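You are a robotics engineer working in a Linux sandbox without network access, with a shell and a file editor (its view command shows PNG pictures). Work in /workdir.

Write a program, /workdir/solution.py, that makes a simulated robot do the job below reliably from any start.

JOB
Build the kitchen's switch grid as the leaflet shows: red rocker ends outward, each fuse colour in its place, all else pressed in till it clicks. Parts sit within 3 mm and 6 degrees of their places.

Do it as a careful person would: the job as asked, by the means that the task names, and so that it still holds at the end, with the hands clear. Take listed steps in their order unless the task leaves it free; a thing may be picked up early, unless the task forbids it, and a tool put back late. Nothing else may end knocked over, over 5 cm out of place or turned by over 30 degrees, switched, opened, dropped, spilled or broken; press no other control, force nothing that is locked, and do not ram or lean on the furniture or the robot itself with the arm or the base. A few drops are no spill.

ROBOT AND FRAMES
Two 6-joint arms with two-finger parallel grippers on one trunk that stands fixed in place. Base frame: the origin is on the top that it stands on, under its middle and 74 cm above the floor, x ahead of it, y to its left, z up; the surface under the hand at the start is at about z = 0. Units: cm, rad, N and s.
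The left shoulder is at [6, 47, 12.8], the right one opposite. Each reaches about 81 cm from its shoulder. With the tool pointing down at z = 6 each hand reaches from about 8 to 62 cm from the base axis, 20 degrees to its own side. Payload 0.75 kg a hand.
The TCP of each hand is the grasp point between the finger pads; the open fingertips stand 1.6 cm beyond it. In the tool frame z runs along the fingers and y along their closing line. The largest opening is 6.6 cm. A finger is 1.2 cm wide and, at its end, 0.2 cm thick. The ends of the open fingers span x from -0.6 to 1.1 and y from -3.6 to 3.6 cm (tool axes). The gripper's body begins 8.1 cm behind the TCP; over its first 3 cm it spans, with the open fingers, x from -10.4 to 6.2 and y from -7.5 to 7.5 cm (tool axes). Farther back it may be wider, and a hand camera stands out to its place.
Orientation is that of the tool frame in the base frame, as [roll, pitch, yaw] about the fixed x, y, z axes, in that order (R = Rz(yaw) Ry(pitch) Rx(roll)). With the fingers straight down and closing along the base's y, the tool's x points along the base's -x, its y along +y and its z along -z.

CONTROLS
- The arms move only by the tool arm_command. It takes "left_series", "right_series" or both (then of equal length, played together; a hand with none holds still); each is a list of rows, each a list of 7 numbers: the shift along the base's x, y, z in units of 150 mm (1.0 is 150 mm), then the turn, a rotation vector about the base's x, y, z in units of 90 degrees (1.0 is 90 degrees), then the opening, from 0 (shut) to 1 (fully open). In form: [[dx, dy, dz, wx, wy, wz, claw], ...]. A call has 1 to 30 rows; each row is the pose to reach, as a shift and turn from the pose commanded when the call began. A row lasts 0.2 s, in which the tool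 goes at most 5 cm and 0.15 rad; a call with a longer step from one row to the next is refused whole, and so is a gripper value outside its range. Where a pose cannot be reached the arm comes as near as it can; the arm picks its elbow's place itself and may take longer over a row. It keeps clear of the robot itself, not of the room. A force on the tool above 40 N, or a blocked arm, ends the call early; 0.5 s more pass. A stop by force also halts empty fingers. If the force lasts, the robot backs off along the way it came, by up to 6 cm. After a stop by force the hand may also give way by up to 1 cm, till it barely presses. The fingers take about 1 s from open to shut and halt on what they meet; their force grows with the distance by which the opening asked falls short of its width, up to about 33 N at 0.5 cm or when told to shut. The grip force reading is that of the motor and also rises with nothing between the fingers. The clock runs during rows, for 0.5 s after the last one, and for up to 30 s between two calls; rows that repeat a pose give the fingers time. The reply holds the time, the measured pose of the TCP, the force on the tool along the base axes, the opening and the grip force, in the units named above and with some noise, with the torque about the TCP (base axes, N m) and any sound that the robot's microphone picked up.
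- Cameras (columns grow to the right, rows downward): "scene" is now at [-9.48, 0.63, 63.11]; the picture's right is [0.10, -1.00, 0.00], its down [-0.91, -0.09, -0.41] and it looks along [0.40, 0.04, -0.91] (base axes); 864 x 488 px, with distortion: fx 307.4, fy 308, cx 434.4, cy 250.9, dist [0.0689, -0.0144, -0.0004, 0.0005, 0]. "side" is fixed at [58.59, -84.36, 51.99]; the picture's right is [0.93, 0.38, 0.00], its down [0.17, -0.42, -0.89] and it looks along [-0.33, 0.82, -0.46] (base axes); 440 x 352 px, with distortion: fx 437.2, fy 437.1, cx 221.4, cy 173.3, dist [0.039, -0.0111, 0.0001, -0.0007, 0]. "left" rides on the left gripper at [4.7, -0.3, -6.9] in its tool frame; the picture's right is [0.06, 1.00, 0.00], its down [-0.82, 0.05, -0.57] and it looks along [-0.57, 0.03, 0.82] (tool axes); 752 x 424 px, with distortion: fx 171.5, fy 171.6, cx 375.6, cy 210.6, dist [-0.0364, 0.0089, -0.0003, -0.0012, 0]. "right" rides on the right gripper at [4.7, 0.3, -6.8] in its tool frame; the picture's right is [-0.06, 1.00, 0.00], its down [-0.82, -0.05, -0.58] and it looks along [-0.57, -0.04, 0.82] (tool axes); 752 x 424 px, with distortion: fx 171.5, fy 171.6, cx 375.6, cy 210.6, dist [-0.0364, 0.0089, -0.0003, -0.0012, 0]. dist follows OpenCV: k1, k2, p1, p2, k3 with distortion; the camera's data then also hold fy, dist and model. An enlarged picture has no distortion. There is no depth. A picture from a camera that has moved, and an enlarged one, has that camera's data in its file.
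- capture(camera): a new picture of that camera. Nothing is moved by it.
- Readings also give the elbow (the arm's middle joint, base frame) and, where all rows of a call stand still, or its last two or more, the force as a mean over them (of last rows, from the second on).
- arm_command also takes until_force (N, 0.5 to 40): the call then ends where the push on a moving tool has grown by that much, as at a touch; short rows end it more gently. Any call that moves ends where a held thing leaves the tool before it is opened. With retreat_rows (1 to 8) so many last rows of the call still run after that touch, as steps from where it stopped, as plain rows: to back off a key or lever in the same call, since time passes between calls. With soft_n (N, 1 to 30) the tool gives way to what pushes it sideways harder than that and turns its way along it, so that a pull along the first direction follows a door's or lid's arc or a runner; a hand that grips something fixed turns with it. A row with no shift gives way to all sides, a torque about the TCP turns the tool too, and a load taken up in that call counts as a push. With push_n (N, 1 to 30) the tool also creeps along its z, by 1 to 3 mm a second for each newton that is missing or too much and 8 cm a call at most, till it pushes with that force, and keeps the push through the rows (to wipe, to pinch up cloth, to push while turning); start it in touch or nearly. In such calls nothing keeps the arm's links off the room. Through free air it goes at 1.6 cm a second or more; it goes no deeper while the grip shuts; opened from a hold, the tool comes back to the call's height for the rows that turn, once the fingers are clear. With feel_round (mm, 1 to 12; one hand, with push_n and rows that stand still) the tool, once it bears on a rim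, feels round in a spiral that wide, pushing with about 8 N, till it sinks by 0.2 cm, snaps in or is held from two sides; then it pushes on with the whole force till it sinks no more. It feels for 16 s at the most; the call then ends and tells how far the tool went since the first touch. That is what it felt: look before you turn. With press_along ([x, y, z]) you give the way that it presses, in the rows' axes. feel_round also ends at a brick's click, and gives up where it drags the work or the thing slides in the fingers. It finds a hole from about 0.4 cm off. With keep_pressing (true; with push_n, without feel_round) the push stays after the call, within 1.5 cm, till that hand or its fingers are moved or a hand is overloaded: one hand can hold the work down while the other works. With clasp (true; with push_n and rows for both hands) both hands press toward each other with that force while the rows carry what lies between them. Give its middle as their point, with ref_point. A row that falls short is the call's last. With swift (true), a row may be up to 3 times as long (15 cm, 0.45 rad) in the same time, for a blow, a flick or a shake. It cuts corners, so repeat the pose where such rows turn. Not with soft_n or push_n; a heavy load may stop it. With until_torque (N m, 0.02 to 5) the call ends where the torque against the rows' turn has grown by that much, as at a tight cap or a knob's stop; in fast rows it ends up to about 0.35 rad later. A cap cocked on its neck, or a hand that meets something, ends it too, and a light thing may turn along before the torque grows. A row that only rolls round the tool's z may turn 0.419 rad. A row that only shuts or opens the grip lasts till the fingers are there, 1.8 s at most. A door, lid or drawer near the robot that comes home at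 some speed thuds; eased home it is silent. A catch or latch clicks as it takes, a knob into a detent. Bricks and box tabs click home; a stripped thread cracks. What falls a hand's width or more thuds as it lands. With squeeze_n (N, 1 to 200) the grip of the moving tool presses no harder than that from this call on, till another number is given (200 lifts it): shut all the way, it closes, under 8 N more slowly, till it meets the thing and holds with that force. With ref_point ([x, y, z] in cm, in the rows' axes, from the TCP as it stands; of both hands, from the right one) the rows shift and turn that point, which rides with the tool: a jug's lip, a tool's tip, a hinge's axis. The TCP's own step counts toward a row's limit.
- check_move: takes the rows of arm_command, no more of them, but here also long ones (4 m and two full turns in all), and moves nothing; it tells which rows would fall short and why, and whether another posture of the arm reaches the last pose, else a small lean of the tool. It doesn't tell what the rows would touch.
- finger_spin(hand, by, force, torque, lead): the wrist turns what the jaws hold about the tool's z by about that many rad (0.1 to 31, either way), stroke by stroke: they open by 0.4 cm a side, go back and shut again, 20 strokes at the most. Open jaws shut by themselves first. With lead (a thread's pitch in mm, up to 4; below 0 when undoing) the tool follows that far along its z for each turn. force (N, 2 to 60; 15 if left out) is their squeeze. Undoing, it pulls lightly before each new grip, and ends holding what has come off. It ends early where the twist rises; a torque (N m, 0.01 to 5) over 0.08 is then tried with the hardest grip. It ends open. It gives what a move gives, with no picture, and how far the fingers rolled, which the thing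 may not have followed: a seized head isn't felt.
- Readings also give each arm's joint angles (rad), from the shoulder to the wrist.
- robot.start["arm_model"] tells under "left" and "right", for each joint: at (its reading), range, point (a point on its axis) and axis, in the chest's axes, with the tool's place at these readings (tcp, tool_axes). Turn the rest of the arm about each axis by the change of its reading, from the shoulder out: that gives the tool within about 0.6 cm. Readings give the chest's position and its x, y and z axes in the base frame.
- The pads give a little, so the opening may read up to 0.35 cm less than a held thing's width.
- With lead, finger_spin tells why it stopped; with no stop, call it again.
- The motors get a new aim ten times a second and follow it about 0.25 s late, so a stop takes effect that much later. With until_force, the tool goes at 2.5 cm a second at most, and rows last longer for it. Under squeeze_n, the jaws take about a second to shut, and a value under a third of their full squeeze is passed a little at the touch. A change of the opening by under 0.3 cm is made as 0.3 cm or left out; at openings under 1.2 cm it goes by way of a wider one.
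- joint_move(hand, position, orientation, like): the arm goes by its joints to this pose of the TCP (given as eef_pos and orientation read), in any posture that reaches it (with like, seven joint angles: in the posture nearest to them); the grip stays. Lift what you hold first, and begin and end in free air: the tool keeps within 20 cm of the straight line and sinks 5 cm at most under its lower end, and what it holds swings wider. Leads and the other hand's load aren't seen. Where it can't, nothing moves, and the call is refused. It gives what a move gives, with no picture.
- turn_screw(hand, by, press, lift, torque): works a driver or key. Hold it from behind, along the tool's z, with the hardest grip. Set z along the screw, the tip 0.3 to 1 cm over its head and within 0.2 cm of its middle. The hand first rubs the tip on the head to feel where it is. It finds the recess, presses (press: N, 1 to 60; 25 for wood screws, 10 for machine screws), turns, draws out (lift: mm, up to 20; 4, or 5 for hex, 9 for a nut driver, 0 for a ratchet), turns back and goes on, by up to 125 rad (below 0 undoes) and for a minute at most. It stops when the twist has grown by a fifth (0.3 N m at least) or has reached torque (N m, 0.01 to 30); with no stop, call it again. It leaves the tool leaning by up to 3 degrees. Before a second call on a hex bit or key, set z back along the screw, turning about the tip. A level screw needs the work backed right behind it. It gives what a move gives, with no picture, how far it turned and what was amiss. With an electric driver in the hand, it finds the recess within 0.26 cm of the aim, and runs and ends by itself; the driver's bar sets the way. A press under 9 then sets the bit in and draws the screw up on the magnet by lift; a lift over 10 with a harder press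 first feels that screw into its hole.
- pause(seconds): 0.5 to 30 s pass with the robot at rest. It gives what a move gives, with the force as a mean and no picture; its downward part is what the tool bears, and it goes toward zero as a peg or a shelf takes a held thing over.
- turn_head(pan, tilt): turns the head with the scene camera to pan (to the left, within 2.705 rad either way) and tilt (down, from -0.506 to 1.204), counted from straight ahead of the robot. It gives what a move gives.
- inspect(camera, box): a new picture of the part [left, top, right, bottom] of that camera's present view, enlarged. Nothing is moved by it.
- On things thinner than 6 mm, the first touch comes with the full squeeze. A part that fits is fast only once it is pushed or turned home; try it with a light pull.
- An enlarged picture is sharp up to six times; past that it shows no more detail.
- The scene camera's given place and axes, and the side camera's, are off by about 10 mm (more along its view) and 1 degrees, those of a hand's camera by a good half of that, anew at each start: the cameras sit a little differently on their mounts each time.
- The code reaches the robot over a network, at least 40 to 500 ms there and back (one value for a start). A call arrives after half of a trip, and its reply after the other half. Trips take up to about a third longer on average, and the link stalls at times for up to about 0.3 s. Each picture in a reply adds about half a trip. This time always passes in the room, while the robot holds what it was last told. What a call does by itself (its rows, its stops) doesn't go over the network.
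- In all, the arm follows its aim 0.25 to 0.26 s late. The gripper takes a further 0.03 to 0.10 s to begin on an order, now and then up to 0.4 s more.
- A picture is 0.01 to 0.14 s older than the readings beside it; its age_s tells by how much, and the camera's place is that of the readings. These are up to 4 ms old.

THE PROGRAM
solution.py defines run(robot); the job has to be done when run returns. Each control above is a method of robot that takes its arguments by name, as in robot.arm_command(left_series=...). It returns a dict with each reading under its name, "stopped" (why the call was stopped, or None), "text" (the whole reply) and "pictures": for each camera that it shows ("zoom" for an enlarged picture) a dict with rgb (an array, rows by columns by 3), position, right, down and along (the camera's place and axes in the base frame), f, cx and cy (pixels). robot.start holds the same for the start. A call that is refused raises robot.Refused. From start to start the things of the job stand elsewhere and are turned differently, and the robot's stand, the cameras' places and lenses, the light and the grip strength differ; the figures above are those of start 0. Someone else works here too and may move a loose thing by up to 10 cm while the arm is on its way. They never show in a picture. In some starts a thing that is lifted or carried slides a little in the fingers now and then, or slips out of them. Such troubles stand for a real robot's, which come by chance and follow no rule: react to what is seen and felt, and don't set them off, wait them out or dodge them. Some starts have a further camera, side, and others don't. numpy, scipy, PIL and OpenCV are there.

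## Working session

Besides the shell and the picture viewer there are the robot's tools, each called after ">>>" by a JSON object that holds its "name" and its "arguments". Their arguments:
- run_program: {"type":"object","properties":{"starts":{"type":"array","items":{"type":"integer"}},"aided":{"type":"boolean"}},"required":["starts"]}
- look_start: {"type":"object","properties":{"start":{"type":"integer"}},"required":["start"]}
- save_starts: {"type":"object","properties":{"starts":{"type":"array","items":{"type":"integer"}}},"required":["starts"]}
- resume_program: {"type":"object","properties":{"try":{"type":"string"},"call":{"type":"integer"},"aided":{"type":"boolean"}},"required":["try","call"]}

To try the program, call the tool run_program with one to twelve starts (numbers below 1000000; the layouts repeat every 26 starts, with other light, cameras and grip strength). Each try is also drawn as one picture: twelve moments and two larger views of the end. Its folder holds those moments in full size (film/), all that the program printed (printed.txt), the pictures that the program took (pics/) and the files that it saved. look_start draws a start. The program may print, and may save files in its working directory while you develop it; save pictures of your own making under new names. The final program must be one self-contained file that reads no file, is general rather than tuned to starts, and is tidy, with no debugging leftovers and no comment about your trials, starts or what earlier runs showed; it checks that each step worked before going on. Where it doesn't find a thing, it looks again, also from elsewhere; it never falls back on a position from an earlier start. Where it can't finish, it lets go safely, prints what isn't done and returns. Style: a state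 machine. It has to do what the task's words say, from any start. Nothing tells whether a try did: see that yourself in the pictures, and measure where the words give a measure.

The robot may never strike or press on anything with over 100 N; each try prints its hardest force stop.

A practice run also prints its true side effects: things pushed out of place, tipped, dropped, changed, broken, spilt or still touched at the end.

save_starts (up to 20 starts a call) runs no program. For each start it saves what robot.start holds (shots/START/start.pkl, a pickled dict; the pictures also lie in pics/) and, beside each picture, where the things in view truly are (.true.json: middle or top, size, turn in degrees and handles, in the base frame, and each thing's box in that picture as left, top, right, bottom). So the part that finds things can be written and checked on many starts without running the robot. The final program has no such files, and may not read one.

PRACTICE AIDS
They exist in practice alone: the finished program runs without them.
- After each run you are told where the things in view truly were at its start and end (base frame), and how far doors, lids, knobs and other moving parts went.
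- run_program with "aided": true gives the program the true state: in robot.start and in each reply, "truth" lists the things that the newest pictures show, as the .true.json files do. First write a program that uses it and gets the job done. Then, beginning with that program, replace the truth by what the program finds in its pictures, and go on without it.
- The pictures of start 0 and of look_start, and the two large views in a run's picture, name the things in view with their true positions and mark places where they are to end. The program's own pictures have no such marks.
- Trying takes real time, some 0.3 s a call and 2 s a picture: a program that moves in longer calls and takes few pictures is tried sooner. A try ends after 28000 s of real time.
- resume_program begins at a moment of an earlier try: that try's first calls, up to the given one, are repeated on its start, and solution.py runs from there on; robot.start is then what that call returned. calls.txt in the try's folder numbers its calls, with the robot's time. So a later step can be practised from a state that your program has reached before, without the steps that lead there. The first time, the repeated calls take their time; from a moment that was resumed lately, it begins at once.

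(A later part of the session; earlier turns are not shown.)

```bash
cd /workdir; cat src/a_geometry.py src/b_things.py
```

```text
import collections
import contextlib
import functools
import itertools

import cv2
import numpy as np
from scipy.spatial.transform import Rotation

# ---------------------------------------------------------------- poses (4 x 4, cm)

EX, EY, EZ = np.eye(3)


def unit(v):
    return v / np.maximum(np.linalg.norm(v, axis=-1, keepdims=True), 1e-12)


def rot(vector):
    return cv2.Rodrigues(np.asarray(vector, float))[0]


def rotvec(R):
    return Rotation.from_matrix(R).as_rotvec()


def pose(position=(0, 0, 0), R=None):
    T = np.eye(4)
    T[:3, 3] = position
    if R is not None:
        T[:3, :3] = R
    return T


def turn(axis, angle):
    return pose(R=rot(axis * angle))


def inv(T):
    return pose(-T[:3, :3].T @ T[:3, 3], T[:3, :3].T)


def apply(T, points):
    return np.asarray(points) @ T[:3, :3].T + T[:3, 3]


def shifted(T, shift):
    return pose(T[:3, 3] + shift, T[:3, :3])


def nudged(T, step):
    """T shifted by step[:3] and turned about its own origin by step[3:]."""
    return pose(T[:3, 3] + step[:3], rot(step[3:]) @ T[:3, :3])


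def offset(A, B):
    """The step that nudges B to A."""
    return np.r_[A[:3, 3] - B[:3, 3], rotvec(A[:3, :3] @ B[:3, :3].T)]


def gap(A, B):
    """Distance and angle between two poses."""
    step = offset(A, B)
    return np.linalg.norm(step[:3]), np.linalg.norm(step[3:])


def heading(T):
    return np.arctan2(T[1, 0] - T[0, 1], T[0, 0] + T[1, 1])


def lean(T):
    return np.arccos(np.clip(T[2, 2], -1, 1))


def level(x, y, z, yaw=0.0):
    return pose((x, y, z), rot(EZ * yaw))


def raised(T, height):
    """One pose or many, shifted up."""
    return T + np.outer((0, 0, height, 0), (0, 0, 0, 1))


def backed(T, distance):
    """One pose or many, shifted back along the own z."""
    return T @ pose((0, 0, -distance))


# ---------------------------------------------------------------- shapes

class Solid:
    """A convex body between two counter-clockwise rings of corners."""

    def __init__(self, low, high, colour):
        n = len(low)
        self.colour = colour
        self.corners = np.vstack([low, high]).astype(float)
        self.faces = [[i, (i + 1) % n, n + (i + 1) % n, n + i] for i in range(n)]
        self.faces += [list(range(n))[::-1], list(range(n, 2 * n))]
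        rings = [self.corners[face] for face in self.faces]
        self.normals = unit(np.array([np.cross(r, np.roll(r, -1, 0)).sum(0) for r in rings]))
        self.offsets = (self.corners @ self.normals.T).max(0)
        self.edges = []
        for i in range(n):
            j = (i + 1) % n
            self.edges += [(i, j, i, n), (n + i, n + j, i, n + 1), (j, n + j, i, j)]

    def moved(self, T):
        low, high = np.split(apply(T, self.corners), 2)
        return Solid(low, high, self.colour)


def prism(outline, z0, z1, colour, top=None):
    low, high = np.array(outline, float), np.array(outline if top is None else top, float)
    return Solid(np.c_[low, np.full(len(low), z0)], np.c_[high, np.full(len(high), z1)], colour)


def rectangle(x0, x1, y0, y1):
    return [(x0, y0), (x1, y0), (x1, y1), (x0, y1)]


def centred(width, length, x=0.0, y=0.0):
    return rectangle(x - width / 2, x + width / 2, y - length / 2, y + length / 2)


def circle(diameter, x=0.0, y=0.0, n=24):
    angles = np.arange(n) * 2 * np.pi / n
    return np.c_[x + diameter / 2 * np.cos(angles), y + diameter / 2 * np.sin(angles)]


def pierced(width, y0, y1, holes, z0, z1, colour):
    """Bars that make up a slab with rows of equal windows: holes is [(xs, y, width, length)]."""
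    outlines, start = [], y0
    for xs, y, wide, long in holes:
        outlines.append(rectangle(-width / 2, width / 2, start, y - long / 2))
        sides = [-width / 2] + [x + s * wide / 2 for x in xs for s in (-1, 1)] + [width / 2]
        outlines += [rectangle(a, b, y - long / 2, y + long / 2) for a, b in zip(sides[::2], sides[1::2])]
        start = y + long / 2
    outlines.append(rectangle(-width / 2, width / 2, start, y1))
    return [prism(outline, z0, z1, colour) for outline in outlines]


class Shape:
    """A union of convex solids, with sample points along its edges."""

    def __init__(self, solids, spacing=0.25):
        self.solids, self.spacing = solids, spacing
        self.corners = np.vstack([s.corners for s in solids])
        self.normals = np.vstack([s.normals for s in solids]).astype(np.float32)
        self.offsets = np.concatenate([s.offsets for s in solids]).astype(np.float32)
        self.first_face = np.cumsum([0] + [len(s.faces) for s in solids])[:-1]
        self.colours = np.array([s.colour for s in solids])
        self.solid_of = np.repeat(np.arange(len(solids)), [len(s.faces) for s in solids])
        self.low, self.high = self.corners.min(0), self.corners.max(0)
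        self.middle = (self.low + self.high) / 2
        self.radius = np.linalg.norm(self.corners - self.middle, axis=1).max()

    def depths(self, points):
        """For each solid and point: about the distance between them, negative inside."""
        return np.maximum.reduceat(self.normals @ points.T.astype(np.float32) - self.offsets[:, None], self.first_face)

    def cast(self, eye, rays):
        """Where rays from the eye meet the shape: the length (inf for a miss) and the face."""
        room = (self.offsets - self.normals @ eye.astype(np.float32))[:, None]
        rate = self.normals @ rays.T.astype(np.float32) + np.float32(1e-12)
        cross = room / rate
        enter = np.where(rate < 0, cross, -np.inf)
        first = np.maximum.reduceat(enter, self.first_face)
        last = np.minimum.reduceat(np.where(rate < 0, np.inf, cross), self.first_face)
        first[(first > last) | (first < 0)] = np.inf
        return first.min(0), np.where(self.solid_of[:, None] == first.argmin(0), enter, -np.inf).argmax(0)

    def edges(self):
        """Points, directions and both face normals; seams within one colour are left out."""
        rows = []
        for solid in self.solids:
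            for a, b, f, g in solid.edges:
                line = solid.corners[b] - solid.corners[a]
                count = int(np.linalg.norm(line) / self.spacing + 0.7)
                points = solid.corners[a] + np.outer((np.arange(count) + 0.5) / max(count, 1), line)
                rest = np.r_[unit(line), solid.normals[f], solid.normals[g], solid.colour]
                rows.append(np.c_[points, np.tile(rest, (count, 1))])
        table = np.vstack(rows)
        points, along, n1, n2 = (table[:, k:k + 3] for k in (0, 3, 6, 9))
        same = self.colours[:, None] == table[:, 12]
        keep = ~(self.depths(points + 0.01 * unit(n1 + n2)) < 0).any(0)
        for a, b in ((n1, n2), (n2, n1)):
            beyond = 0.02 * unit(a - b * (a * b).sum(1, keepdims=True)) - 0.004 * b
            keep &= ~((self.depths(points + beyond) < 0) & same).any(0)
        return [column[keep] for column in (points, along, n1, n2)]


# ---------------------------------------------------------------- the things of the job (cm)

MAT, WOOD, WHITE, GREY, SILVER, SLATE, BLACK, RED, BROWN, GOLD, HOLE, METAL, FINGER, UNKNOWN = range(14)

COLUMNS = (-4.2, -1.4, 1.4, 4.2)     # x of the four ways in the housing's frame; the key corner is at +x, +y
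ROW = 3.1                            # y of the switch row; the fuse row lies opposite
HOLES = (-3.4, 3.4)
FLOOR, FRAME_TOP, RIM = 1.9, 6.3, 6.7
BEZEL_TOP = 1.18                     # over the underside of a module's flange
BOARD_TOP = 1.2


def housing_shape():
    inside = 14.1
    solids = [prism(centred(18, 18), 0, 1.6, WOOD), prism(centred(inside, inside), 1.6, FLOOR, WHITE)]
    solids += pierced(14.6, -7.3, 7.3, [([0], 0, inside, inside)], 1.6, RIM, WHITE)
    solids += [prism(centred(1.4, 1.4, x, y), FLOOR, 5.5, WHITE) for x in (-6.35, 6.35) for y in (-6.35, 6.35)]
    solids += [prism(circle(1.96, x), FLOOR - 0.01, FLOOR + 0.005, HOLE) for x in HOLES]
    solids.append(prism([(7.05, 5.95), (7.05, 7.05), (5.95, 7.05)], 5.5, 6.3, GOLD))
    return Shape(solids, 0.4)


def frame_shape():
    solids = pierced(13.9, -6.95, 6.95, [(COLUMNS, y, 2.3, 4.1) for y in (-ROW, ROW)], -0.8, 0, SLATE)
    solids[-1] = prism([(-6.95, 5.15), (6.95, 5.15), (6.95, 5.9), (5.9, 6.95), (-6.95, 6.95)], -0.8, 0, SLATE)
    stripe = prism([(6.6, 5.5), (6.75, 5.7), (5.7, 6.75), (5.5, 6.6)], 0, 0.01, GOLD)
    return Shape(solids + [stripe], 0.4)


def plate_shape():
    windows = [(COLUMNS, -ROW, 2.24, 2.7), (COLUMNS, ROW, 2.24, 3.52)]
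    return Shape(pierced(14.8, -7.4, 7.4, windows, -0.55, 0, SILVER), 0.4)


def module_solids():
    solids = [prism(centred(1.9, 3.7), -2.4, -2.17, GREY, centred(2.2, 4.0)), prism(centred(2.2, 4.0), -2.17, 0, GREY),
              prism(centred(2.5, 4.6), 0, 0.25, WHITE)]
    for side, y in itertools.product((-1, 1), (-1.01, 1.01)):
        place = pose((1.1 * side, y, -1.725), rot(EY * side * np.pi / 2))
        solids.append(prism(circle(0.52, n=8), 0, 0.01, GOLD).moved(place))
    return solids


def switch_shape():
    rocker = pose((0, 0, 1.407), rot(EX * 0.126))
    ends = [prism(rectangle(-0.75, 0.75, a, b), -0.4, 0, colour).moved(rocker)
            for a, b, colour in ((-1.135, 0.416, WHITE), (0.416, 1.135, RED))]
    return Shape(module_solids() + [prism(centred(2.1, 3.4), 0.25, BEZEL_TOP, WHITE)] + ends, 0.2)


def holder_shape():
    bezel = pierced(2.1, -1.275, 1.275, [([0], 0, 1.15, 1.7)], 0.25, BEZEL_TOP, WHITE)
    return Shape(module_solids() + bezel + [prism(centred(1.15, 1.7), 0.25, 0.5, HOLE)], 0.2)


def carrier_shape(colour):
    sideways = pose(R=np.array([EY, EZ, EX]).T)
    stem = [bar.moved(sideways) for bar in pierced(1.6, -2.45, 0, [([0], -1.2, 0.8, 2.15)], -0.525, 0.525, colour)]
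    return Shape(stem + [prism(centred(0.65, 1.2), -2.7, -2.45, colour, centred(1.05, 1.6)),
                         prism(centred(1.4, 2.0), 0, 0.9, colour), prism(circle(0.5, n=6), -2.2, -0.2, METAL)], 0.15)


def grommet_shape():
    return Shape([prism(circle(1.5), -0.6, -0.35, BLACK, circle(1.9)), prism(circle(1.9), -0.35, 0, BLACK),
                  prism(circle(2.6), 0, 0.8, BLACK), prism(circle(2.6), 0.8, 0.9, BLACK, circle(2.4))], 0.3)


def switch_board_shape():
    return Shape([prism(centred(23, 28), 0, BOARD_TOP, WOOD)], 0.5)


def fuse_board_shape():
    rack = pierced(20, -12.6, -9.8, [((-8.1, -2.7, 2.7, 8.1), -11.2, 1.16, 1.75)], BOARD_TOP, 2.4, WOOD)
    return Shape([prism(centred(23, 28), 0, BOARD_TOP, WOOD)] + rack, 0.5)


@functools.lru_cache(maxsize=64)
def fingers_shape(opening):
    """Two wedges in the tip frame: the tool's frame, moved to the middle between the finger ends."""
    solids = []
    for side in (-1, 1):
        root, tip = (rectangle(x0, x1, *sorted(side * (opening / 2 + y) for y in ys))
                     for x0, x1, *ys in ((-2.58, 1.57, 0.6, 2.81), (-0.5, 0.5, -0.01, 0.16)))
        solids.append(prism(root, -5.6, 0, FINGER, tip))
    return Shape(solids, 0.1)


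FUSES = {'red fuse': RED, 'brown fuse': BROWN, 'black fuse': BLACK}
SHAPES = {'housing': housing_shape(), 'frame': frame_shape(), 'plate': plate_shape(), 'grommet': grommet_shape(),
          'switch board': switch_board_shape(), 'fuse board': fuse_board_shape(), 'switch': switch_shape(),
          'holder': holder_shape(), **{kind: carrier_shape(colour) for kind, colour in FUSES.items()}}
ARM_BASE = Shape([prism(circle(21), 0, 3, FINGER), prism(circle(14), 3, 20, FINGER)])
MAST = Shape([prism(circle(9, 3), 0, 9, FINGER), prism(circle(7, 1), 9, 40, FINGER)])
STAND = Shape([prism(centred(12.5, 12.5), 0, 2.1, WOOD)])    # the rails under the frame and the plate
HALF_TURN = turn(EZ, np.pi)


class Thing:
    """Something on the table: its kind, whether a close look has made that sure, and its pose."""

    def __init__(self, kind, T, sure=False):
        self.kind, self.T, self.sure = kind, T, sure

    @property
    def shape(self):
        return SHAPES[self.kind]

    @property
    def middle(self):
        return apply(self.T, self.shape.middle)

    def __iter__(self):
        return iter((self.shape, self.T))


class Seat:
    """Where a part belongs in the housing's frame.

    depth is how far the part travels once it has entered, play how high it may stand before it is pressed home."""

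    def __init__(self, kind, position, depth, play, ways=1):
        self.kind, self.depth, self.play = kind, depth, play
        self.poses = np.array([level(*position, 2 * np.pi * k / ways) for k in range(ways)])
        self.filled = False

    def nearest(self, housing, T):
        """Of the poses that the part may have in this seat, the one that is turned most like T."""
        candidates = housing @ self.poses
        return candidates[(candidates[:, :3, :3] * T[:3, :3]).sum((1, 2)).argmax()]


def leaflet():
    """The steps of the job, each a list of seats."""
    fuses = ('brown fuse', 'red fuse', 'brown fuse', 'black fuse')
    return [[Seat('grommet', (x, 0, FLOOR), 0.6, 0.3, 24) for x in HOLES],
            [Seat('frame', (0, 0, FRAME_TOP), 1.2, 0.45)],
            [Seat('switch', (x, ROW, FRAME_TOP), 2.4, 0.9) for x in COLUMNS],
            [Seat('holder', (x, -ROW, FRAME_TOP), 2.4, 0.9, 2) for x in COLUMNS],
            [Seat(kind, (x, -ROW, FRAME_TOP + BEZEL_TOP), 2.7, 0.9, 2) for kind, x in zip(fuses, COLUMNS)],
            [Seat('plate', (0, 0, RIM + 0.55), 0.78, 0.55)]]
```

```bash
cd /workdir; cat src/c_vision.py src/d_search.py
```

```text
# ---------------------------------------------------------------- pictures

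# For each colour, as logarithms: red and blue against green, their spreads, darkest, lightest and usual brightness
# against the mat.
PALETTE = np.array([
    (-0.16, -0.18, 0.045, 0.05, -1.2, 0.3, 0.0),    # MAT
    (0.13, -0.25, 0.055, 0.075, -1.0, 0.45, 0.0),   # WOOD
    (0.0, -0.01, 0.035, 0.05, -0.15, 1.0, 0.45),    # WHITE
    (-0.02, 0.04, 0.045, 0.06, -0.85, 0.2, -0.1),   # GREY
    (0.0, 0.0, 0.035, 0.05, -0.5, 0.6, 0.25),       # SILVER
    (-0.01, 0.03, 0.05, 0.08, -2.0, -0.45, -0.7),   # SLATE
    (0.02, -0.03, 0.06, 0.085, -3.0, -0.65, -1.0),  # BLACK
    (1.15, -0.1, 0.3, 0.15, -2.0, -0.3, -0.8),      # RED
    (0.305, -0.31, 0.055, 0.115, -1.5, -0.2, -0.5), # BROWN
    (0.25, -0.85, 0.13, 0.3, -0.9, 0.4, 0.0),       # GOLD
    (0.05, -0.08, 0.15, 0.2, -3.0, -0.2, -1.0),     # HOLE
    (0.03, -0.03, 0.12, 0.12, -1.0, 0.7, 0.0),      # METAL
    (0.0, -0.02, 0.07, 0.1, -3.0, -0.3, -0.9),      # FINGER
    (0.0, 0.0, 9.0, 9.0, -9.0, 9.0, 0.0),           # UNKNOWN
], np.float32)
NEUTRAL_OVER_MAT = np.array([0.165, 0.0, 0.19])


def colour_cast(rgb):
    """The factors that make white neutral, found from the green mat; None where too little of it shows."""
    logs = np.log(cv2.GaussianBlur(rgb, (0, 0), 1.5)[::2, ::2].reshape(-1, 3) + 4.0)
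    tones = logs - logs[:, 1:2]
    mat = (tones[:, 0] + tones[:, 2] < -0.25) & (tones[:, 0] < 0.04) & (logs[:, 1] > 3.9) & (logs[:, 1] < 5.2)
    return np.exp(-np.median(tones[mat], 0) - NEUTRAL_OVER_MAT) if mat.mean() > 0.02 else None


def likeness(tones, colour):
    """How well tones (brightness, red, blue in the last axis) go with a colour or an array of colours: 0 to 1."""
    red, blue, red_spread, blue_spread, darkest, lightest, _ = np.moveaxis(PALETTE[colour], -1, 0)
    light = tones[..., 0]
    outside = np.maximum(np.maximum(darkest - light, light - lightest), 0) / np.float32(0.15)
    miss = ((tones[..., 1] - red) / red_spread) ** 2 + ((tones[..., 2] - blue) / blue_spread) ** 2 + outside ** 2
    return 1 / (1 + (miss / 4) ** 2)


class View:
    """An undistorted picture, its colours set against the mat's, and the pose of its camera."""

    def __init__(self, picture, T, cast):
        self.T, self.f, self.centre = T, picture['f'], np.array([picture['cx'], picture['cy']])
        self.rgb = picture['rgb']
        self.size = np.array(self.rgb.shape[1::-1])
        smooth = cv2.GaussianBlur(self.rgb.astype(np.float32), (0, 0), 0.8)
        balanced = smooth * cast.astype(np.float32)
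        burnt = np.clip((smooth.max(2, keepdims=True) - 235) / 15, 0, 1) * (smooth.min(2, keepdims=True) > 205)
        balanced += burnt * (balanced[..., 1:2] - balanced)
        sample = self.tones(balanced[::6, ::6] / 130).reshape(-1, 3) * (0, 1, 1)
        ground = np.maximum(likeness(sample, MAT), likeness(sample, WOOD)) > 0.7
        green = balanced[::6, ::6, 1].ravel()
        brightness = np.percentile(green[ground], 65) if ground.mean() > 0.05 else 130.0
        self.image = balanced / np.float32(np.clip(brightness, 70, 200))

    @staticmethod
    def tones(colours):
        logs = np.log(colours + np.float32(0.05))
        green = logs[..., 1]
        return np.stack([green - np.float32(0.05), logs[..., 0] - green, logs[..., 2] - green], -1)

    def pixels(self, points):
        seen = apply(inv(self.T), points)
        return self.f * seen[..., :2] / np.maximum(seen[..., 2:], 0.5) + self.centre

    def rays(self, pixels):
        flat = (np.asarray(pixels) - self.centre) / self.f
        return unit(np.concatenate([flat, np.ones_like(flat[..., :1])], -1) @ self.T[:3, :3].T)

    def shows(self, pixels, margin=3):
        return ((pixels > margin) & (pixels < self.size - 1 - margin)).all(-1)

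    def painted(self, placed):
        """For each pixel about the colour that some shapes give it, the mat's where they leave it free or are of wood."""
        canvas = np.full(self.image.shape[:2], MAT, np.uint8)
        solids = [(apply(T, solid.corners), solid.colour) for shape, T in placed for solid in shape.solids if solid.colour != WOOD]
        for corners, colour in sorted(solids, key=lambda entry: entry[0][:, 2].max()):
            cv2.fillConvexPoly(canvas, cv2.convexHull(self.pixels(corners).astype(np.int32)), colour)
        return canvas

    def colours(self, pixels):
        """The colours at a two-dimensional array of pixels."""
        return cv2.remap(self.image, pixels.astype(np.float32), None, cv2.INTER_LINEAR, borderMode=cv2.BORDER_REPLICATE)


def trace(placed, eye, rays):
    """What rays meet among (shape, pose) pairs: length, colour, face normal and the pair's index (-1 for none)."""
    length, colour = np.full(len(rays), np.inf), np.full(len(rays), UNKNOWN)
    normal, index = np.tile(EZ, (len(rays), 1)), np.full(len(rays), -1)
    for k, (shape, T) in enumerate(placed):
        towards = apply(T, shape.middle) - eye
        near = np.flatnonzero(towards @ towards - np.maximum(rays @ towards, 0) ** 2 < shape.radius ** 2)
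        if len(near):
            reach, face = shape.cast(apply(inv(T), eye), rays[near] @ T[:3, :3])
            first = reach < length[near]
            near, face = near[first], face[first]
            length[near], colour[near] = reach[first], shape.colours[shape.solid_of[face]]
            normal[near], index[near] = shape.normals[face] @ T[:3, :3].T, k
    return length, colour, normal, index


class Outline:
    """The edges of some shapes that a view should show, with the colours to be expected on both sides."""

    def __init__(self, view, placed, others=(), most=900):
        eye = view.T[:3, 3]
        rows = []
        for shape, T in placed:
            points, along, n1, n2 = shape.edges
            sight = apply(inv(T), eye) - points
            front1, front2 = (sight * n1).sum(1) > 0, (sight * n2).sum(1) > 0
            keep = (front1 != front2) | (front1 & ((n1 * n2).sum(1) < 0.85))
            rows.append(np.c_[apply(T, points[keep]), along[keep] @ T[:3, :3].T])
        rows = np.vstack(rows)
        rows = rows[view.shows(view.pixels(rows[:, :3]), 5) & ((rows[:, :3] - eye) @ view.T[:3, 2] > 1)]
        if len(rows) > most:
            rows = rows[np.linspace(0, len(rows) - 1, most).astype(int)]
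        points, along = rows[:, :3], rows[:, 3:]
        pixels, across = self.project(view, points, along)
        rays = view.rays(np.vstack([pixels - 1.8 * across, pixels, pixels + 1.8 * across]))
        length, colour, normal, _ = (np.array(np.split(a, 3)) for a in trace([*placed, *others], eye, rays))
        distance = np.linalg.norm(points - eye, axis=1)
        light = PALETTE[colour, 6] + 0.35 * (normal[..., 2] - 1)
        light += np.where((colour == UNKNOWN) & np.isin(colour[::-1], (GREY, BROWN, RED)), np.nan, 0)
        bent = (normal[0] * normal[2]).sum(1) < 0.85
        distinct = (colour[0] != colour[2]) | bent | (np.abs(np.minimum(length[0], 1e4) - np.minimum(length[2], 1e4)) > 0.5)
        keep = (length[1] > distance - 0.12) & (length.min(0) > distance - 1.0) & distinct & (colour[::2] != FINGER).any(0)
        self.points, self.along, self.sides = points[keep], along[keep], colour[::2, keep]
        self.step = np.nan_to_num(light[2] - light[0])[keep]

    @staticmethod
    def project(view, points, along):
        pixels = view.pixels(points)
        tangent = unit(view.pixels(points + 0.01 * along) - pixels)
        return pixels, tangent[:, ::-1] * (-1, 1)

    def search(self, view, motion, reach):
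        """For each edge point after the motion: the best pixel within reach across the edge, and its worth."""
        pixels, across = self.project(view, apply(motion, self.points), self.along @ motion[:3, :3].T)
        steps = np.arange(-reach - 2, reach + 3)
        line = pixels[:, None] + steps[:, None] * across[:, None]
        aside = across[:, None, ::-1] * (-1.2, 1.2)
        colours = (view.colours(line) + view.colours(line + aside) + view.colours(line - aside)) / 3
        tones = view.tones(colours)
        before, after = tones[:, :-4], tones[:, 4:]
        left, right = self.sides[0][:, None], self.sides[1][:, None]
        fitting = (0.12 + 0.88 * likeness(before, left)) * (0.12 + 0.88 * likeness(after, right))
        fitting *= 1 - 0.6 * np.where(left == UNKNOWN, likeness(before, right), (right == UNKNOWN) * likeness(after, left))
        fitting *= np.where((after[..., 0] - before[..., 0]) * self.step[:, None] * (np.abs(self.step[:, None]) > 0.2) < 0, 0.25, 1)
        slope = np.linalg.norm(colours[:, 2:] - colours[:, :-2], axis=2)
        peak = (slope[:, 1:-1] >= slope[:, :-2]) & (slope[:, 1:-1] > slope[:, 2:])
        contrast = slope[:, 1:-1] / (colours[:, 2:-2, 1] + 0.3)
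        worth = peak * fitting * contrast ** 2 / (contrast ** 2 + 0.06 ** 2)
        best = (worth * np.exp(-(steps[2:-2] / (1.3 * reach)) ** 2)).argmax(1)
        rows = np.arange(len(best))
        a, b, c = (slope[rows, best + k] for k in range(3))
        shift = steps[2:-2][best] + np.clip(0.5 * (a - c) / np.minimum(a - 2 * b + c, -1e-6), -1, 1)
        return pixels + shift[:, None] * across, across, worth[rows, best]


class Fit:
    """Shapes moved as one body till their edges lie on those of a view.

    T is the body's pose, information its weight as a nudge, and support the share of edges that were found.
    spread is what is known beforehand: six standard deviations or a 6 x 6 information matrix."""

    def __init__(self, view, placed, T, others=(), reaches=(10, 6, 3, 2), spread=(2, 2, 2, 0.3, 0.3, 0.3), most=900):
        prior = np.diag(1 / np.square(spread)) if np.ndim(spread) == 1 else spread
        self.T, self.information, self.support, self.count = T, np.zeros((6, 6)), 0.0, 0
        eye, (right, down, ahead) = view.T[:3, 3], view.T[:3, :3].T
        for stage, reach in enumerate(reaches):
            if stage % 2 == 0:
                drawn = self.T
                outline = Outline(view, [(shape, drawn @ inv(T) @ own) for shape, own in placed], others, most)
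                if len(outline.points) < 8:
                    self.support = 0.0
                    return
            found, across, worth = outline.search(view, self.T @ inv(drawn), reach)
            sideways = across @ np.array([right, down])
            planes = sideways - ((found - view.centre) / view.f * across).sum(1)[:, None] * ahead
            for tolerance in np.maximum(reach / np.array([1.2, 2.0, 3.0]), 0.7):
                points = apply(self.T @ inv(drawn), outline.points)
                gradient = planes * (view.f / np.maximum((points - eye) @ ahead, 0.5))[:, None]
                miss = -(gradient * (points - eye)).sum(1)
                J = np.c_[gradient, np.cross(points - self.T[:3, 3], gradient)]
                weight = worth / (1 + (miss / tolerance) ** 2) ** 2 / max(1.0, tolerance) ** 2 / 4
                self.information = J.T @ (J * weight[:, None])
                pull = J.T @ (weight * miss) + prior @ offset(T, self.T)
                self.T = nudged(self.T, np.linalg.solve(self.information + prior, pull))
        self.count = len(worth)
        self.support = float((worth * np.exp(-0.5 * miss ** 2)).mean())


# ---------------------------------------------------------------- finding things in pictures

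def square_grid(count, step):
    """Points (x, y) of a grid about the origin, as an array of rows and columns."""
    line = (np.arange(count) - (count - 1) / 2) * step
    return np.stack(np.meshgrid(line, line), -1)


def sight_axes(rays):
    """For each ray a rotation whose z runs along it."""
    side = unit(np.cross(rays, np.where(np.abs(rays[..., :1]) < 0.9, EX, EY)))
    return np.stack([side, np.cross(rays, side), rays], -1)


class Cover:
    """How a thing's colours agree with the pixels that it would cover, apart from what the others hide."""

    def __init__(self, view, thing, others=(), count=40):
        eye = view.T[:3, 3]
        step = 2 * thing.shape.radius / count
        points = thing.middle + square_grid(count, step).reshape(-1, 2) @ sight_axes(unit(thing.middle - eye))[:, :2].T
        pixels = view.pixels(points)
        (length, colour), (beyond, behind) = (trace(placed, eye, unit(points - eye))[:2] for placed in ([thing], others))
        own = (length < beyond) & view.shows(pixels)
        self.colour, self.area = colour[own], own.sum() * step ** 2
        tones = view.tones(view.colours(pixels[None])[0, own])
        self.match = likeness(tones, self.colour)
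        ground = np.maximum(likeness(tones, MAT), likeness(tones, WOOD))
        ground = np.maximum(ground, 0.7 * likeness(tones, behind[own]) * (behind[own] != UNKNOWN))
        self.gain = float((1.4 * self.match - 0.4 - 0.8 * ground).sum() * step ** 2)
        around = ~own & np.isin(behind, (WOOD, UNKNOWN)) & view.shows(pixels)
        tones = view.tones(view.colours(pixels[None])[0, around])
        self.spill = float(likeness(tones, thing.shape.colours[0]).sum() / (around.sum() + 50))

    def share(self, colour):
        return float(self.match[self.colour == colour].sum() / ((self.colour == colour).sum() + 1))


def find_level_thing(view, placed, height, yaws, middle, span):
    """Level poses within span of the middle where some shapes go best with the view's colours, the best first."""
    eye, step = view.T[:3, 3], 0.5
    top = height + placed[0][0].high[2]
    count = int(2 * placed[0][0].radius / step) + 12
    around = square_grid(count + int(2 * span / step), step)
    pixels = view.pixels(np.dstack([around + middle, np.full(around.shape[:2], top)]))
    tones, shown = view.tones(view.colours(pixels)), view.shows(pixels)
    evidence = {colour: 2 * likeness(tones, colour) - 1 for colour in (SLATE, SILVER)}
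    evidence[WOOD] = likeness(tones, WOOD) - likeness(tones, MAT)
    evidence[WHITE] = 2 * np.maximum(likeness(tones, WHITE), likeness(tones, GREY)) - 1
    rays = unit(np.c_[square_grid(count, step).reshape(-1, 2) + middle, np.full(count ** 2, top)] - eye)
    found = []
    for yaw in yaws:
        colours = trace([(shape, level(*middle, height, yaw) @ T) for shape, T in placed], eye, rays)[1].reshape(count, count)
        scores, area = 0, 0
        for colour in evidence.keys() & set(colours.ravel()):
            inside = (colours == colour).astype(np.float32)
            near = cv2.dilate(inside, np.ones((7, 7)))
            scores = scores + cv2.matchTemplate((evidence[colour] * shown).astype(np.float32), 2 * inside - near, cv2.TM_CCORR)
            area += near.sum()
        _, score, _, corner = cv2.minMaxLoc(scores)
        found.append((score / area, level(*(middle + np.array(corner) * step - span), height, yaw)))
    return [T for _, T in sorted(found, key=lambda entry: -entry[0])]


class Templates:
    """Small pictures of a part from all sides, for a first guess at its pose."""

    SIDE = 22

    def __init__(self, shape, colours):
        self.shape, self.step = shape, (2 * shape.radius + 0.3) / self.SIDE
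        count = 3 * self.SIDE
        grid = square_grid(count, self.step / 3).reshape(-1, 2)
        heights = 1 - (np.arange(180) + 0.5) / 90
        angles = np.arange(180) * np.pi * (3 - 5 ** 0.5)
        sights = np.c_[np.sqrt(1 - heights ** 2)[:, None] * np.c_[np.cos(angles), np.sin(angles)], heights]
        pictures, turns = [], []
        for axes in sight_axes(sights[sights[:, 0] > 0]):
            eye = shape.middle - 35 * axes[:, 2]
            colour = trace([(shape, np.eye(4))], eye, unit(35 * axes[:, 2] + grid @ axes[:, :2].T))[1].reshape(count, count)
            layers = np.dstack([colour == c for c in colours] + [colour != UNKNOWN]).astype(np.float32)
            for angle in np.arange(0, 360, 15):
                spin = cv2.getRotationMatrix2D(((count - 1) / 2, (count - 1) / 2), float(-angle), 1)
                pictures.append(cv2.resize(cv2.warpAffine(layers, spin, (count, count)), (self.SIDE, self.SIDE),
                                           interpolation=cv2.INTER_AREA).ravel())
                turns.append(rot(EZ * np.radians(angle)) @ axes.T)
        self.pictures, self.turns = np.array(pictures), np.array(turns)

    def guesses(self, view, layers, points, ups, most, each):
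        """For the best few of the points: the likeliest poses of a part whose middle lies there, first
        in any turn and then in the stances that have one of the ups upward."""
        axes = sight_axes(unit(points - view.T[:3, 3]))
        grid = square_grid(self.SIDE, self.step).reshape(-1, 2)
        pixels = view.pixels(points[:, None] + grid @ axes[:, :, :2].transpose(0, 2, 1)).astype(np.float32)
        patches = cv2.remap(layers, pixels, None, cv2.INTER_LINEAR).reshape(len(points), -1)
        scores = patches @ self.pictures.T * self.step ** 2
        groups = []
        while len(groups) < most and scores.max() > 0.05 * self.shape.radius ** 2:
            apart = np.linalg.norm(points - points[scores.max(1).argmax()], axis=1)
            near = np.flatnonzero(apart < 0.3 * self.shape.radius)
            best, where = scores[near].max(0), near[scores[near].argmax(0)]
            turns = axes[where] @ self.turns
            found = poses(points[where] - turns @ self.shape.middle, turns)
            standing = [k for up in ups for k in self.unlike(np.where(turns[:, 2] @ up > 0.96, best, -np.inf), 2)
                        if best[k] > best.max() - 0.25 * self.shape.radius ** 2]
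            groups.append((found[self.unlike(best, each)], found[standing]))
            scores[apart < 0.8 * self.shape.radius] = -np.inf
        return groups

    def unlike(self, scores, count):
        """The numbers of the best pictures that differ clearly in their turn."""
        scores, numbers = scores.copy(), []
        while len(numbers) < count and scores.max() > -np.inf:
            numbers.append(scores.argmax())
            for alike in (self.turns[numbers[-1]], self.turns[numbers[-1]] * (-1, -1, 1)):
                scores[(self.turns * alike).sum((1, 2)) > 1 + 2 * np.cos(0.5)] = -np.inf
        return numbers


FAMILIES = {'module': ('holder', (WHITE, GREY)), 'grommet': ('grommet', (BLACK,)),
            **{kind: (kind, (colour, METAL)) for kind, colour in FUSES.items()}}


def stances(x_lean, y_lean):
    """What is upward in a part's frame as it stands on its foot, its head or one of its sides."""
    sides = [rot(axis * way * np.radians(angle)) @ EZ for axis, angle in ((EY, x_lean), (EX, y_lean)) for way in (-1, 1)]
    return np.array([EZ, -EZ, *sides])


UPS = {'module': stances(86, 88), 'grommet': stances(90, 62), **dict.fromkeys(FUSES, stances(86, 86))}
FREE, ON_TABLE = (1, 1, 1, 0.3, 0.3, 0.3), (0.8, 0.8, 0.02, 0.006, 0.006, 0.3)
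KINS = (('grommet',), ('frame',), ('switch', 'holder'), tuple(FUSES), ('plate',))


def kin_of(kind):
    """The kinds that can be taken for this one."""
    return next(kinds for kinds in KINS if kind in kinds)


def family_of(kind):
    return 'module' if kind in ('switch', 'holder') else kind


@functools.lru_cache(maxsize=None)
def templates(family):
    kind, colours = FAMILIES['red fuse' if family in FUSES else family]
    return templates('red fuse') if family in FUSES and family != 'red fuse' else Templates(SHAPES[kind], colours)


class Sighting(Thing):
    """A small part fitted to a view, with a score for how much of the picture it explains."""

    def __init__(self, view, kind, T, others, reach=0.5, spread=FREE):
        shape = SHAPES[kind]
        scale = view.f / np.linalg.norm(apply(T, shape.middle) - view.T[:3, 3])
        first = int(np.clip(reach * scale, 3, 22))
        self.fit = Fit(view, [(shape, T)], T, others, (first, (first + 2) // 2, (first + 8) // 4, 2), spread, 260)
        super().__init__(kind, self.fit.T)
        self.cover, self.spread, self.eye = Cover(view, self, others), spread, view.T[:3, 3]
        self.score = self.cover.gain + self.cover.area * (0.8 * self.fit.support + 0.1 * (spread is ON_TABLE) * (1 + (kind in FUSES)))
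        self.quality = self.score / max(self.cover.area, 0.6 * shape.radius ** 2)
        self.plausible = self.quality > 0.55 and self.fit.support > 0.2 and self.cover.spill < 0.1 + 0.7 * self.fit.support * self.quality


def rested(thing, eye, relief):
    """The thing's pose, slid along the line of sight till it touches what is under it."""
    sight = unit(thing.middle - eye)
    shifts = np.arange(-5, 5, 0.025)[:, None] * sight
    points = apply(thing.T, thing.shape.corners) + shifts[:, None]
    free = np.flatnonzero((points[..., 2] >= relief.at(points, -0.4)).all(1))
    return shifted(thing.T, shifts[free[-1] if len(free) else 0])


def toppled(kind, T):
    """The turn of a part in the stance nearest to a pose."""
    ups = UPS[family_of(kind)]
    up = T[:3, :3] @ ups[(ups @ T[2, :3]).argmax()]
    return rot(unit(np.cross(up, EZ)) * np.arccos(min(up[2], 1))) @ T[:3, :3]


def standing(view, kind, T, others, relief):
    """The sighting of a part in the stance nearest to a pose, as a list that is empty if it cannot stand there."""
    shape, R = SHAPES[kind], toppled(kind, T)
    T = pose(apply(T, shape.middle) - R @ shape.middle, R)
    for reach in (0.5, 0.25):
        T = rested(Thing(kind, T), view.T[:3, 3], relief)
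        sighting = Sighting(view, kind, T, others, reach, ON_TABLE)
        T = sighting.T
        if abs(rested(sighting, view.T[:3, 3], relief)[2, 3] - T[2, 3]) < 0.15:
            borne = relief.at(sighting.middle, 0.4) > apply(T, shape.corners)[:, 2].min() - 0.15
            return [sighting] if borne else []
    return []


def best_sighting(view, kind, free, stood, others, relief):
    """The best fit from some guesses at a part's pose: in any turn, and in its stances."""
    best = max((Sighting(view, kind, T, others) for T in free), key=lambda s: s.score)
    if kind != 'grommet' and best.quality > 0.25:
        best = max([best, *(s for T in [best.T, *stood] for s in standing(view, kind, T, others, relief))], key=lambda s: s.score)
    if kind != 'grommet' and best.quality > 0.5 and best.spread is FREE:
        about_middle = [pose(best.shape.middle) @ turn(axis, angle) @ pose(-best.shape.middle)
                        for axis, angle in ((EZ, -1), (EZ, -0.5), (EZ, 0.5), (EZ, 1), (EX, -0.3), (EX, 0.3), (EY, -0.3), (EY, 0.3))]
        best = max([best, *(Sighting(view, kind, best.T @ T, others) for T in about_middle)], key=lambda s: s.score)
    if family_of(kind) == 'module' and best.quality > 0.5:
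        best = variants(view, best, others)[0]
    return best


def variants(view, sighting, others):
    """The part as each of its kin, and as a switch either way round, the likeliest first."""
    found = [Sighting(view, kind, sighting.T @ T, others, 0.25, sighting.spread) for kind in kin_of(sighting.kind)
             for T in [np.eye(4), HALF_TURN][:1 + (kind == 'switch')]]
    for variant in found:
        if variant.kind not in FUSES:
            variant.score += 2 * variant.cover.share(RED) + variant.cover.share(HOLE)
    return sorted(found, key=lambda s: -s.score)


def identified(view, sighting, others, known):
    """The sighting as the kind that the view clearly shows, or else as the thing that it was known for."""
    found = variants(view, sighting, others)
    close = [s for s in found if s.score > found[0].score - 0.5]
    best = max(close, key=lambda s: (s.kind == known.kind, s.T[:3, 1] @ known.T[:3, 1]))
    best.sure = len(close) == 1 or (known.sure and best.kind == known.kind)
    print('    variants', [(s.kind, round(float(s.score), 2)) for s in found])  # dev
    return best


def find_parts(view, families, points, others, relief, most=6, each=5, thorough=False):
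    """Sightings of small parts whose middles lie at about some of the points; if thorough, also in front of the others."""
    eye = view.T[:3, 3]
    scale = view.f / np.median(np.linalg.norm(points - eye, axis=1))
    pixels = view.pixels(points)
    points, pixels = points[view.shows(pixels)], pixels[view.shows(pixels)].astype(int)
    if not len(points):
        return []
    tones = view.tones(view.image)
    ground = np.maximum(likeness(tones, MAT), likeness(tones, WOOD))
    expected = view.painted(others)
    explained = (expected != MAT) * (likeness(tones, expected) if thorough else np.float32(1))
    free = 1 - cv2.dilate(explained, None)
    sightings = []
    for family in families:
        kind, colours = FAMILIES[family]
        layers = np.dstack([1.4 * likeness(tones, colour) for colour in colours] + [-0.4 - 0.8 * ground]) * free[..., None]
        width = int(scale * (2.2 if family == 'module' else 1.3))
        filled = layers[..., :-1].max(2) if family == 'module' else layers[..., 0]
        likely = cv2.blur(filled * (1 - ground), (width, width)) - 1.2 * cv2.blur(filled * (1 - ground), (5 * width, 5 * width))
        likely = likely[pixels[:, 1], pixels[:, 0]]
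        chosen = np.argsort(-likely)[:min(700, (likely > (0.45 if family == 'module' else 0.3)).sum())]
        if not len(chosen):
            continue
        layers = cv2.GaussianBlur(layers, (0, 0), 0.35 * scale * templates(family).step)
        for loose, stood in templates(family).guesses(view, layers, points[chosen], UPS[family], most, each):
            sightings.append(best_sighting(view, kind, loose, stood, others, relief))
    return sightings
```

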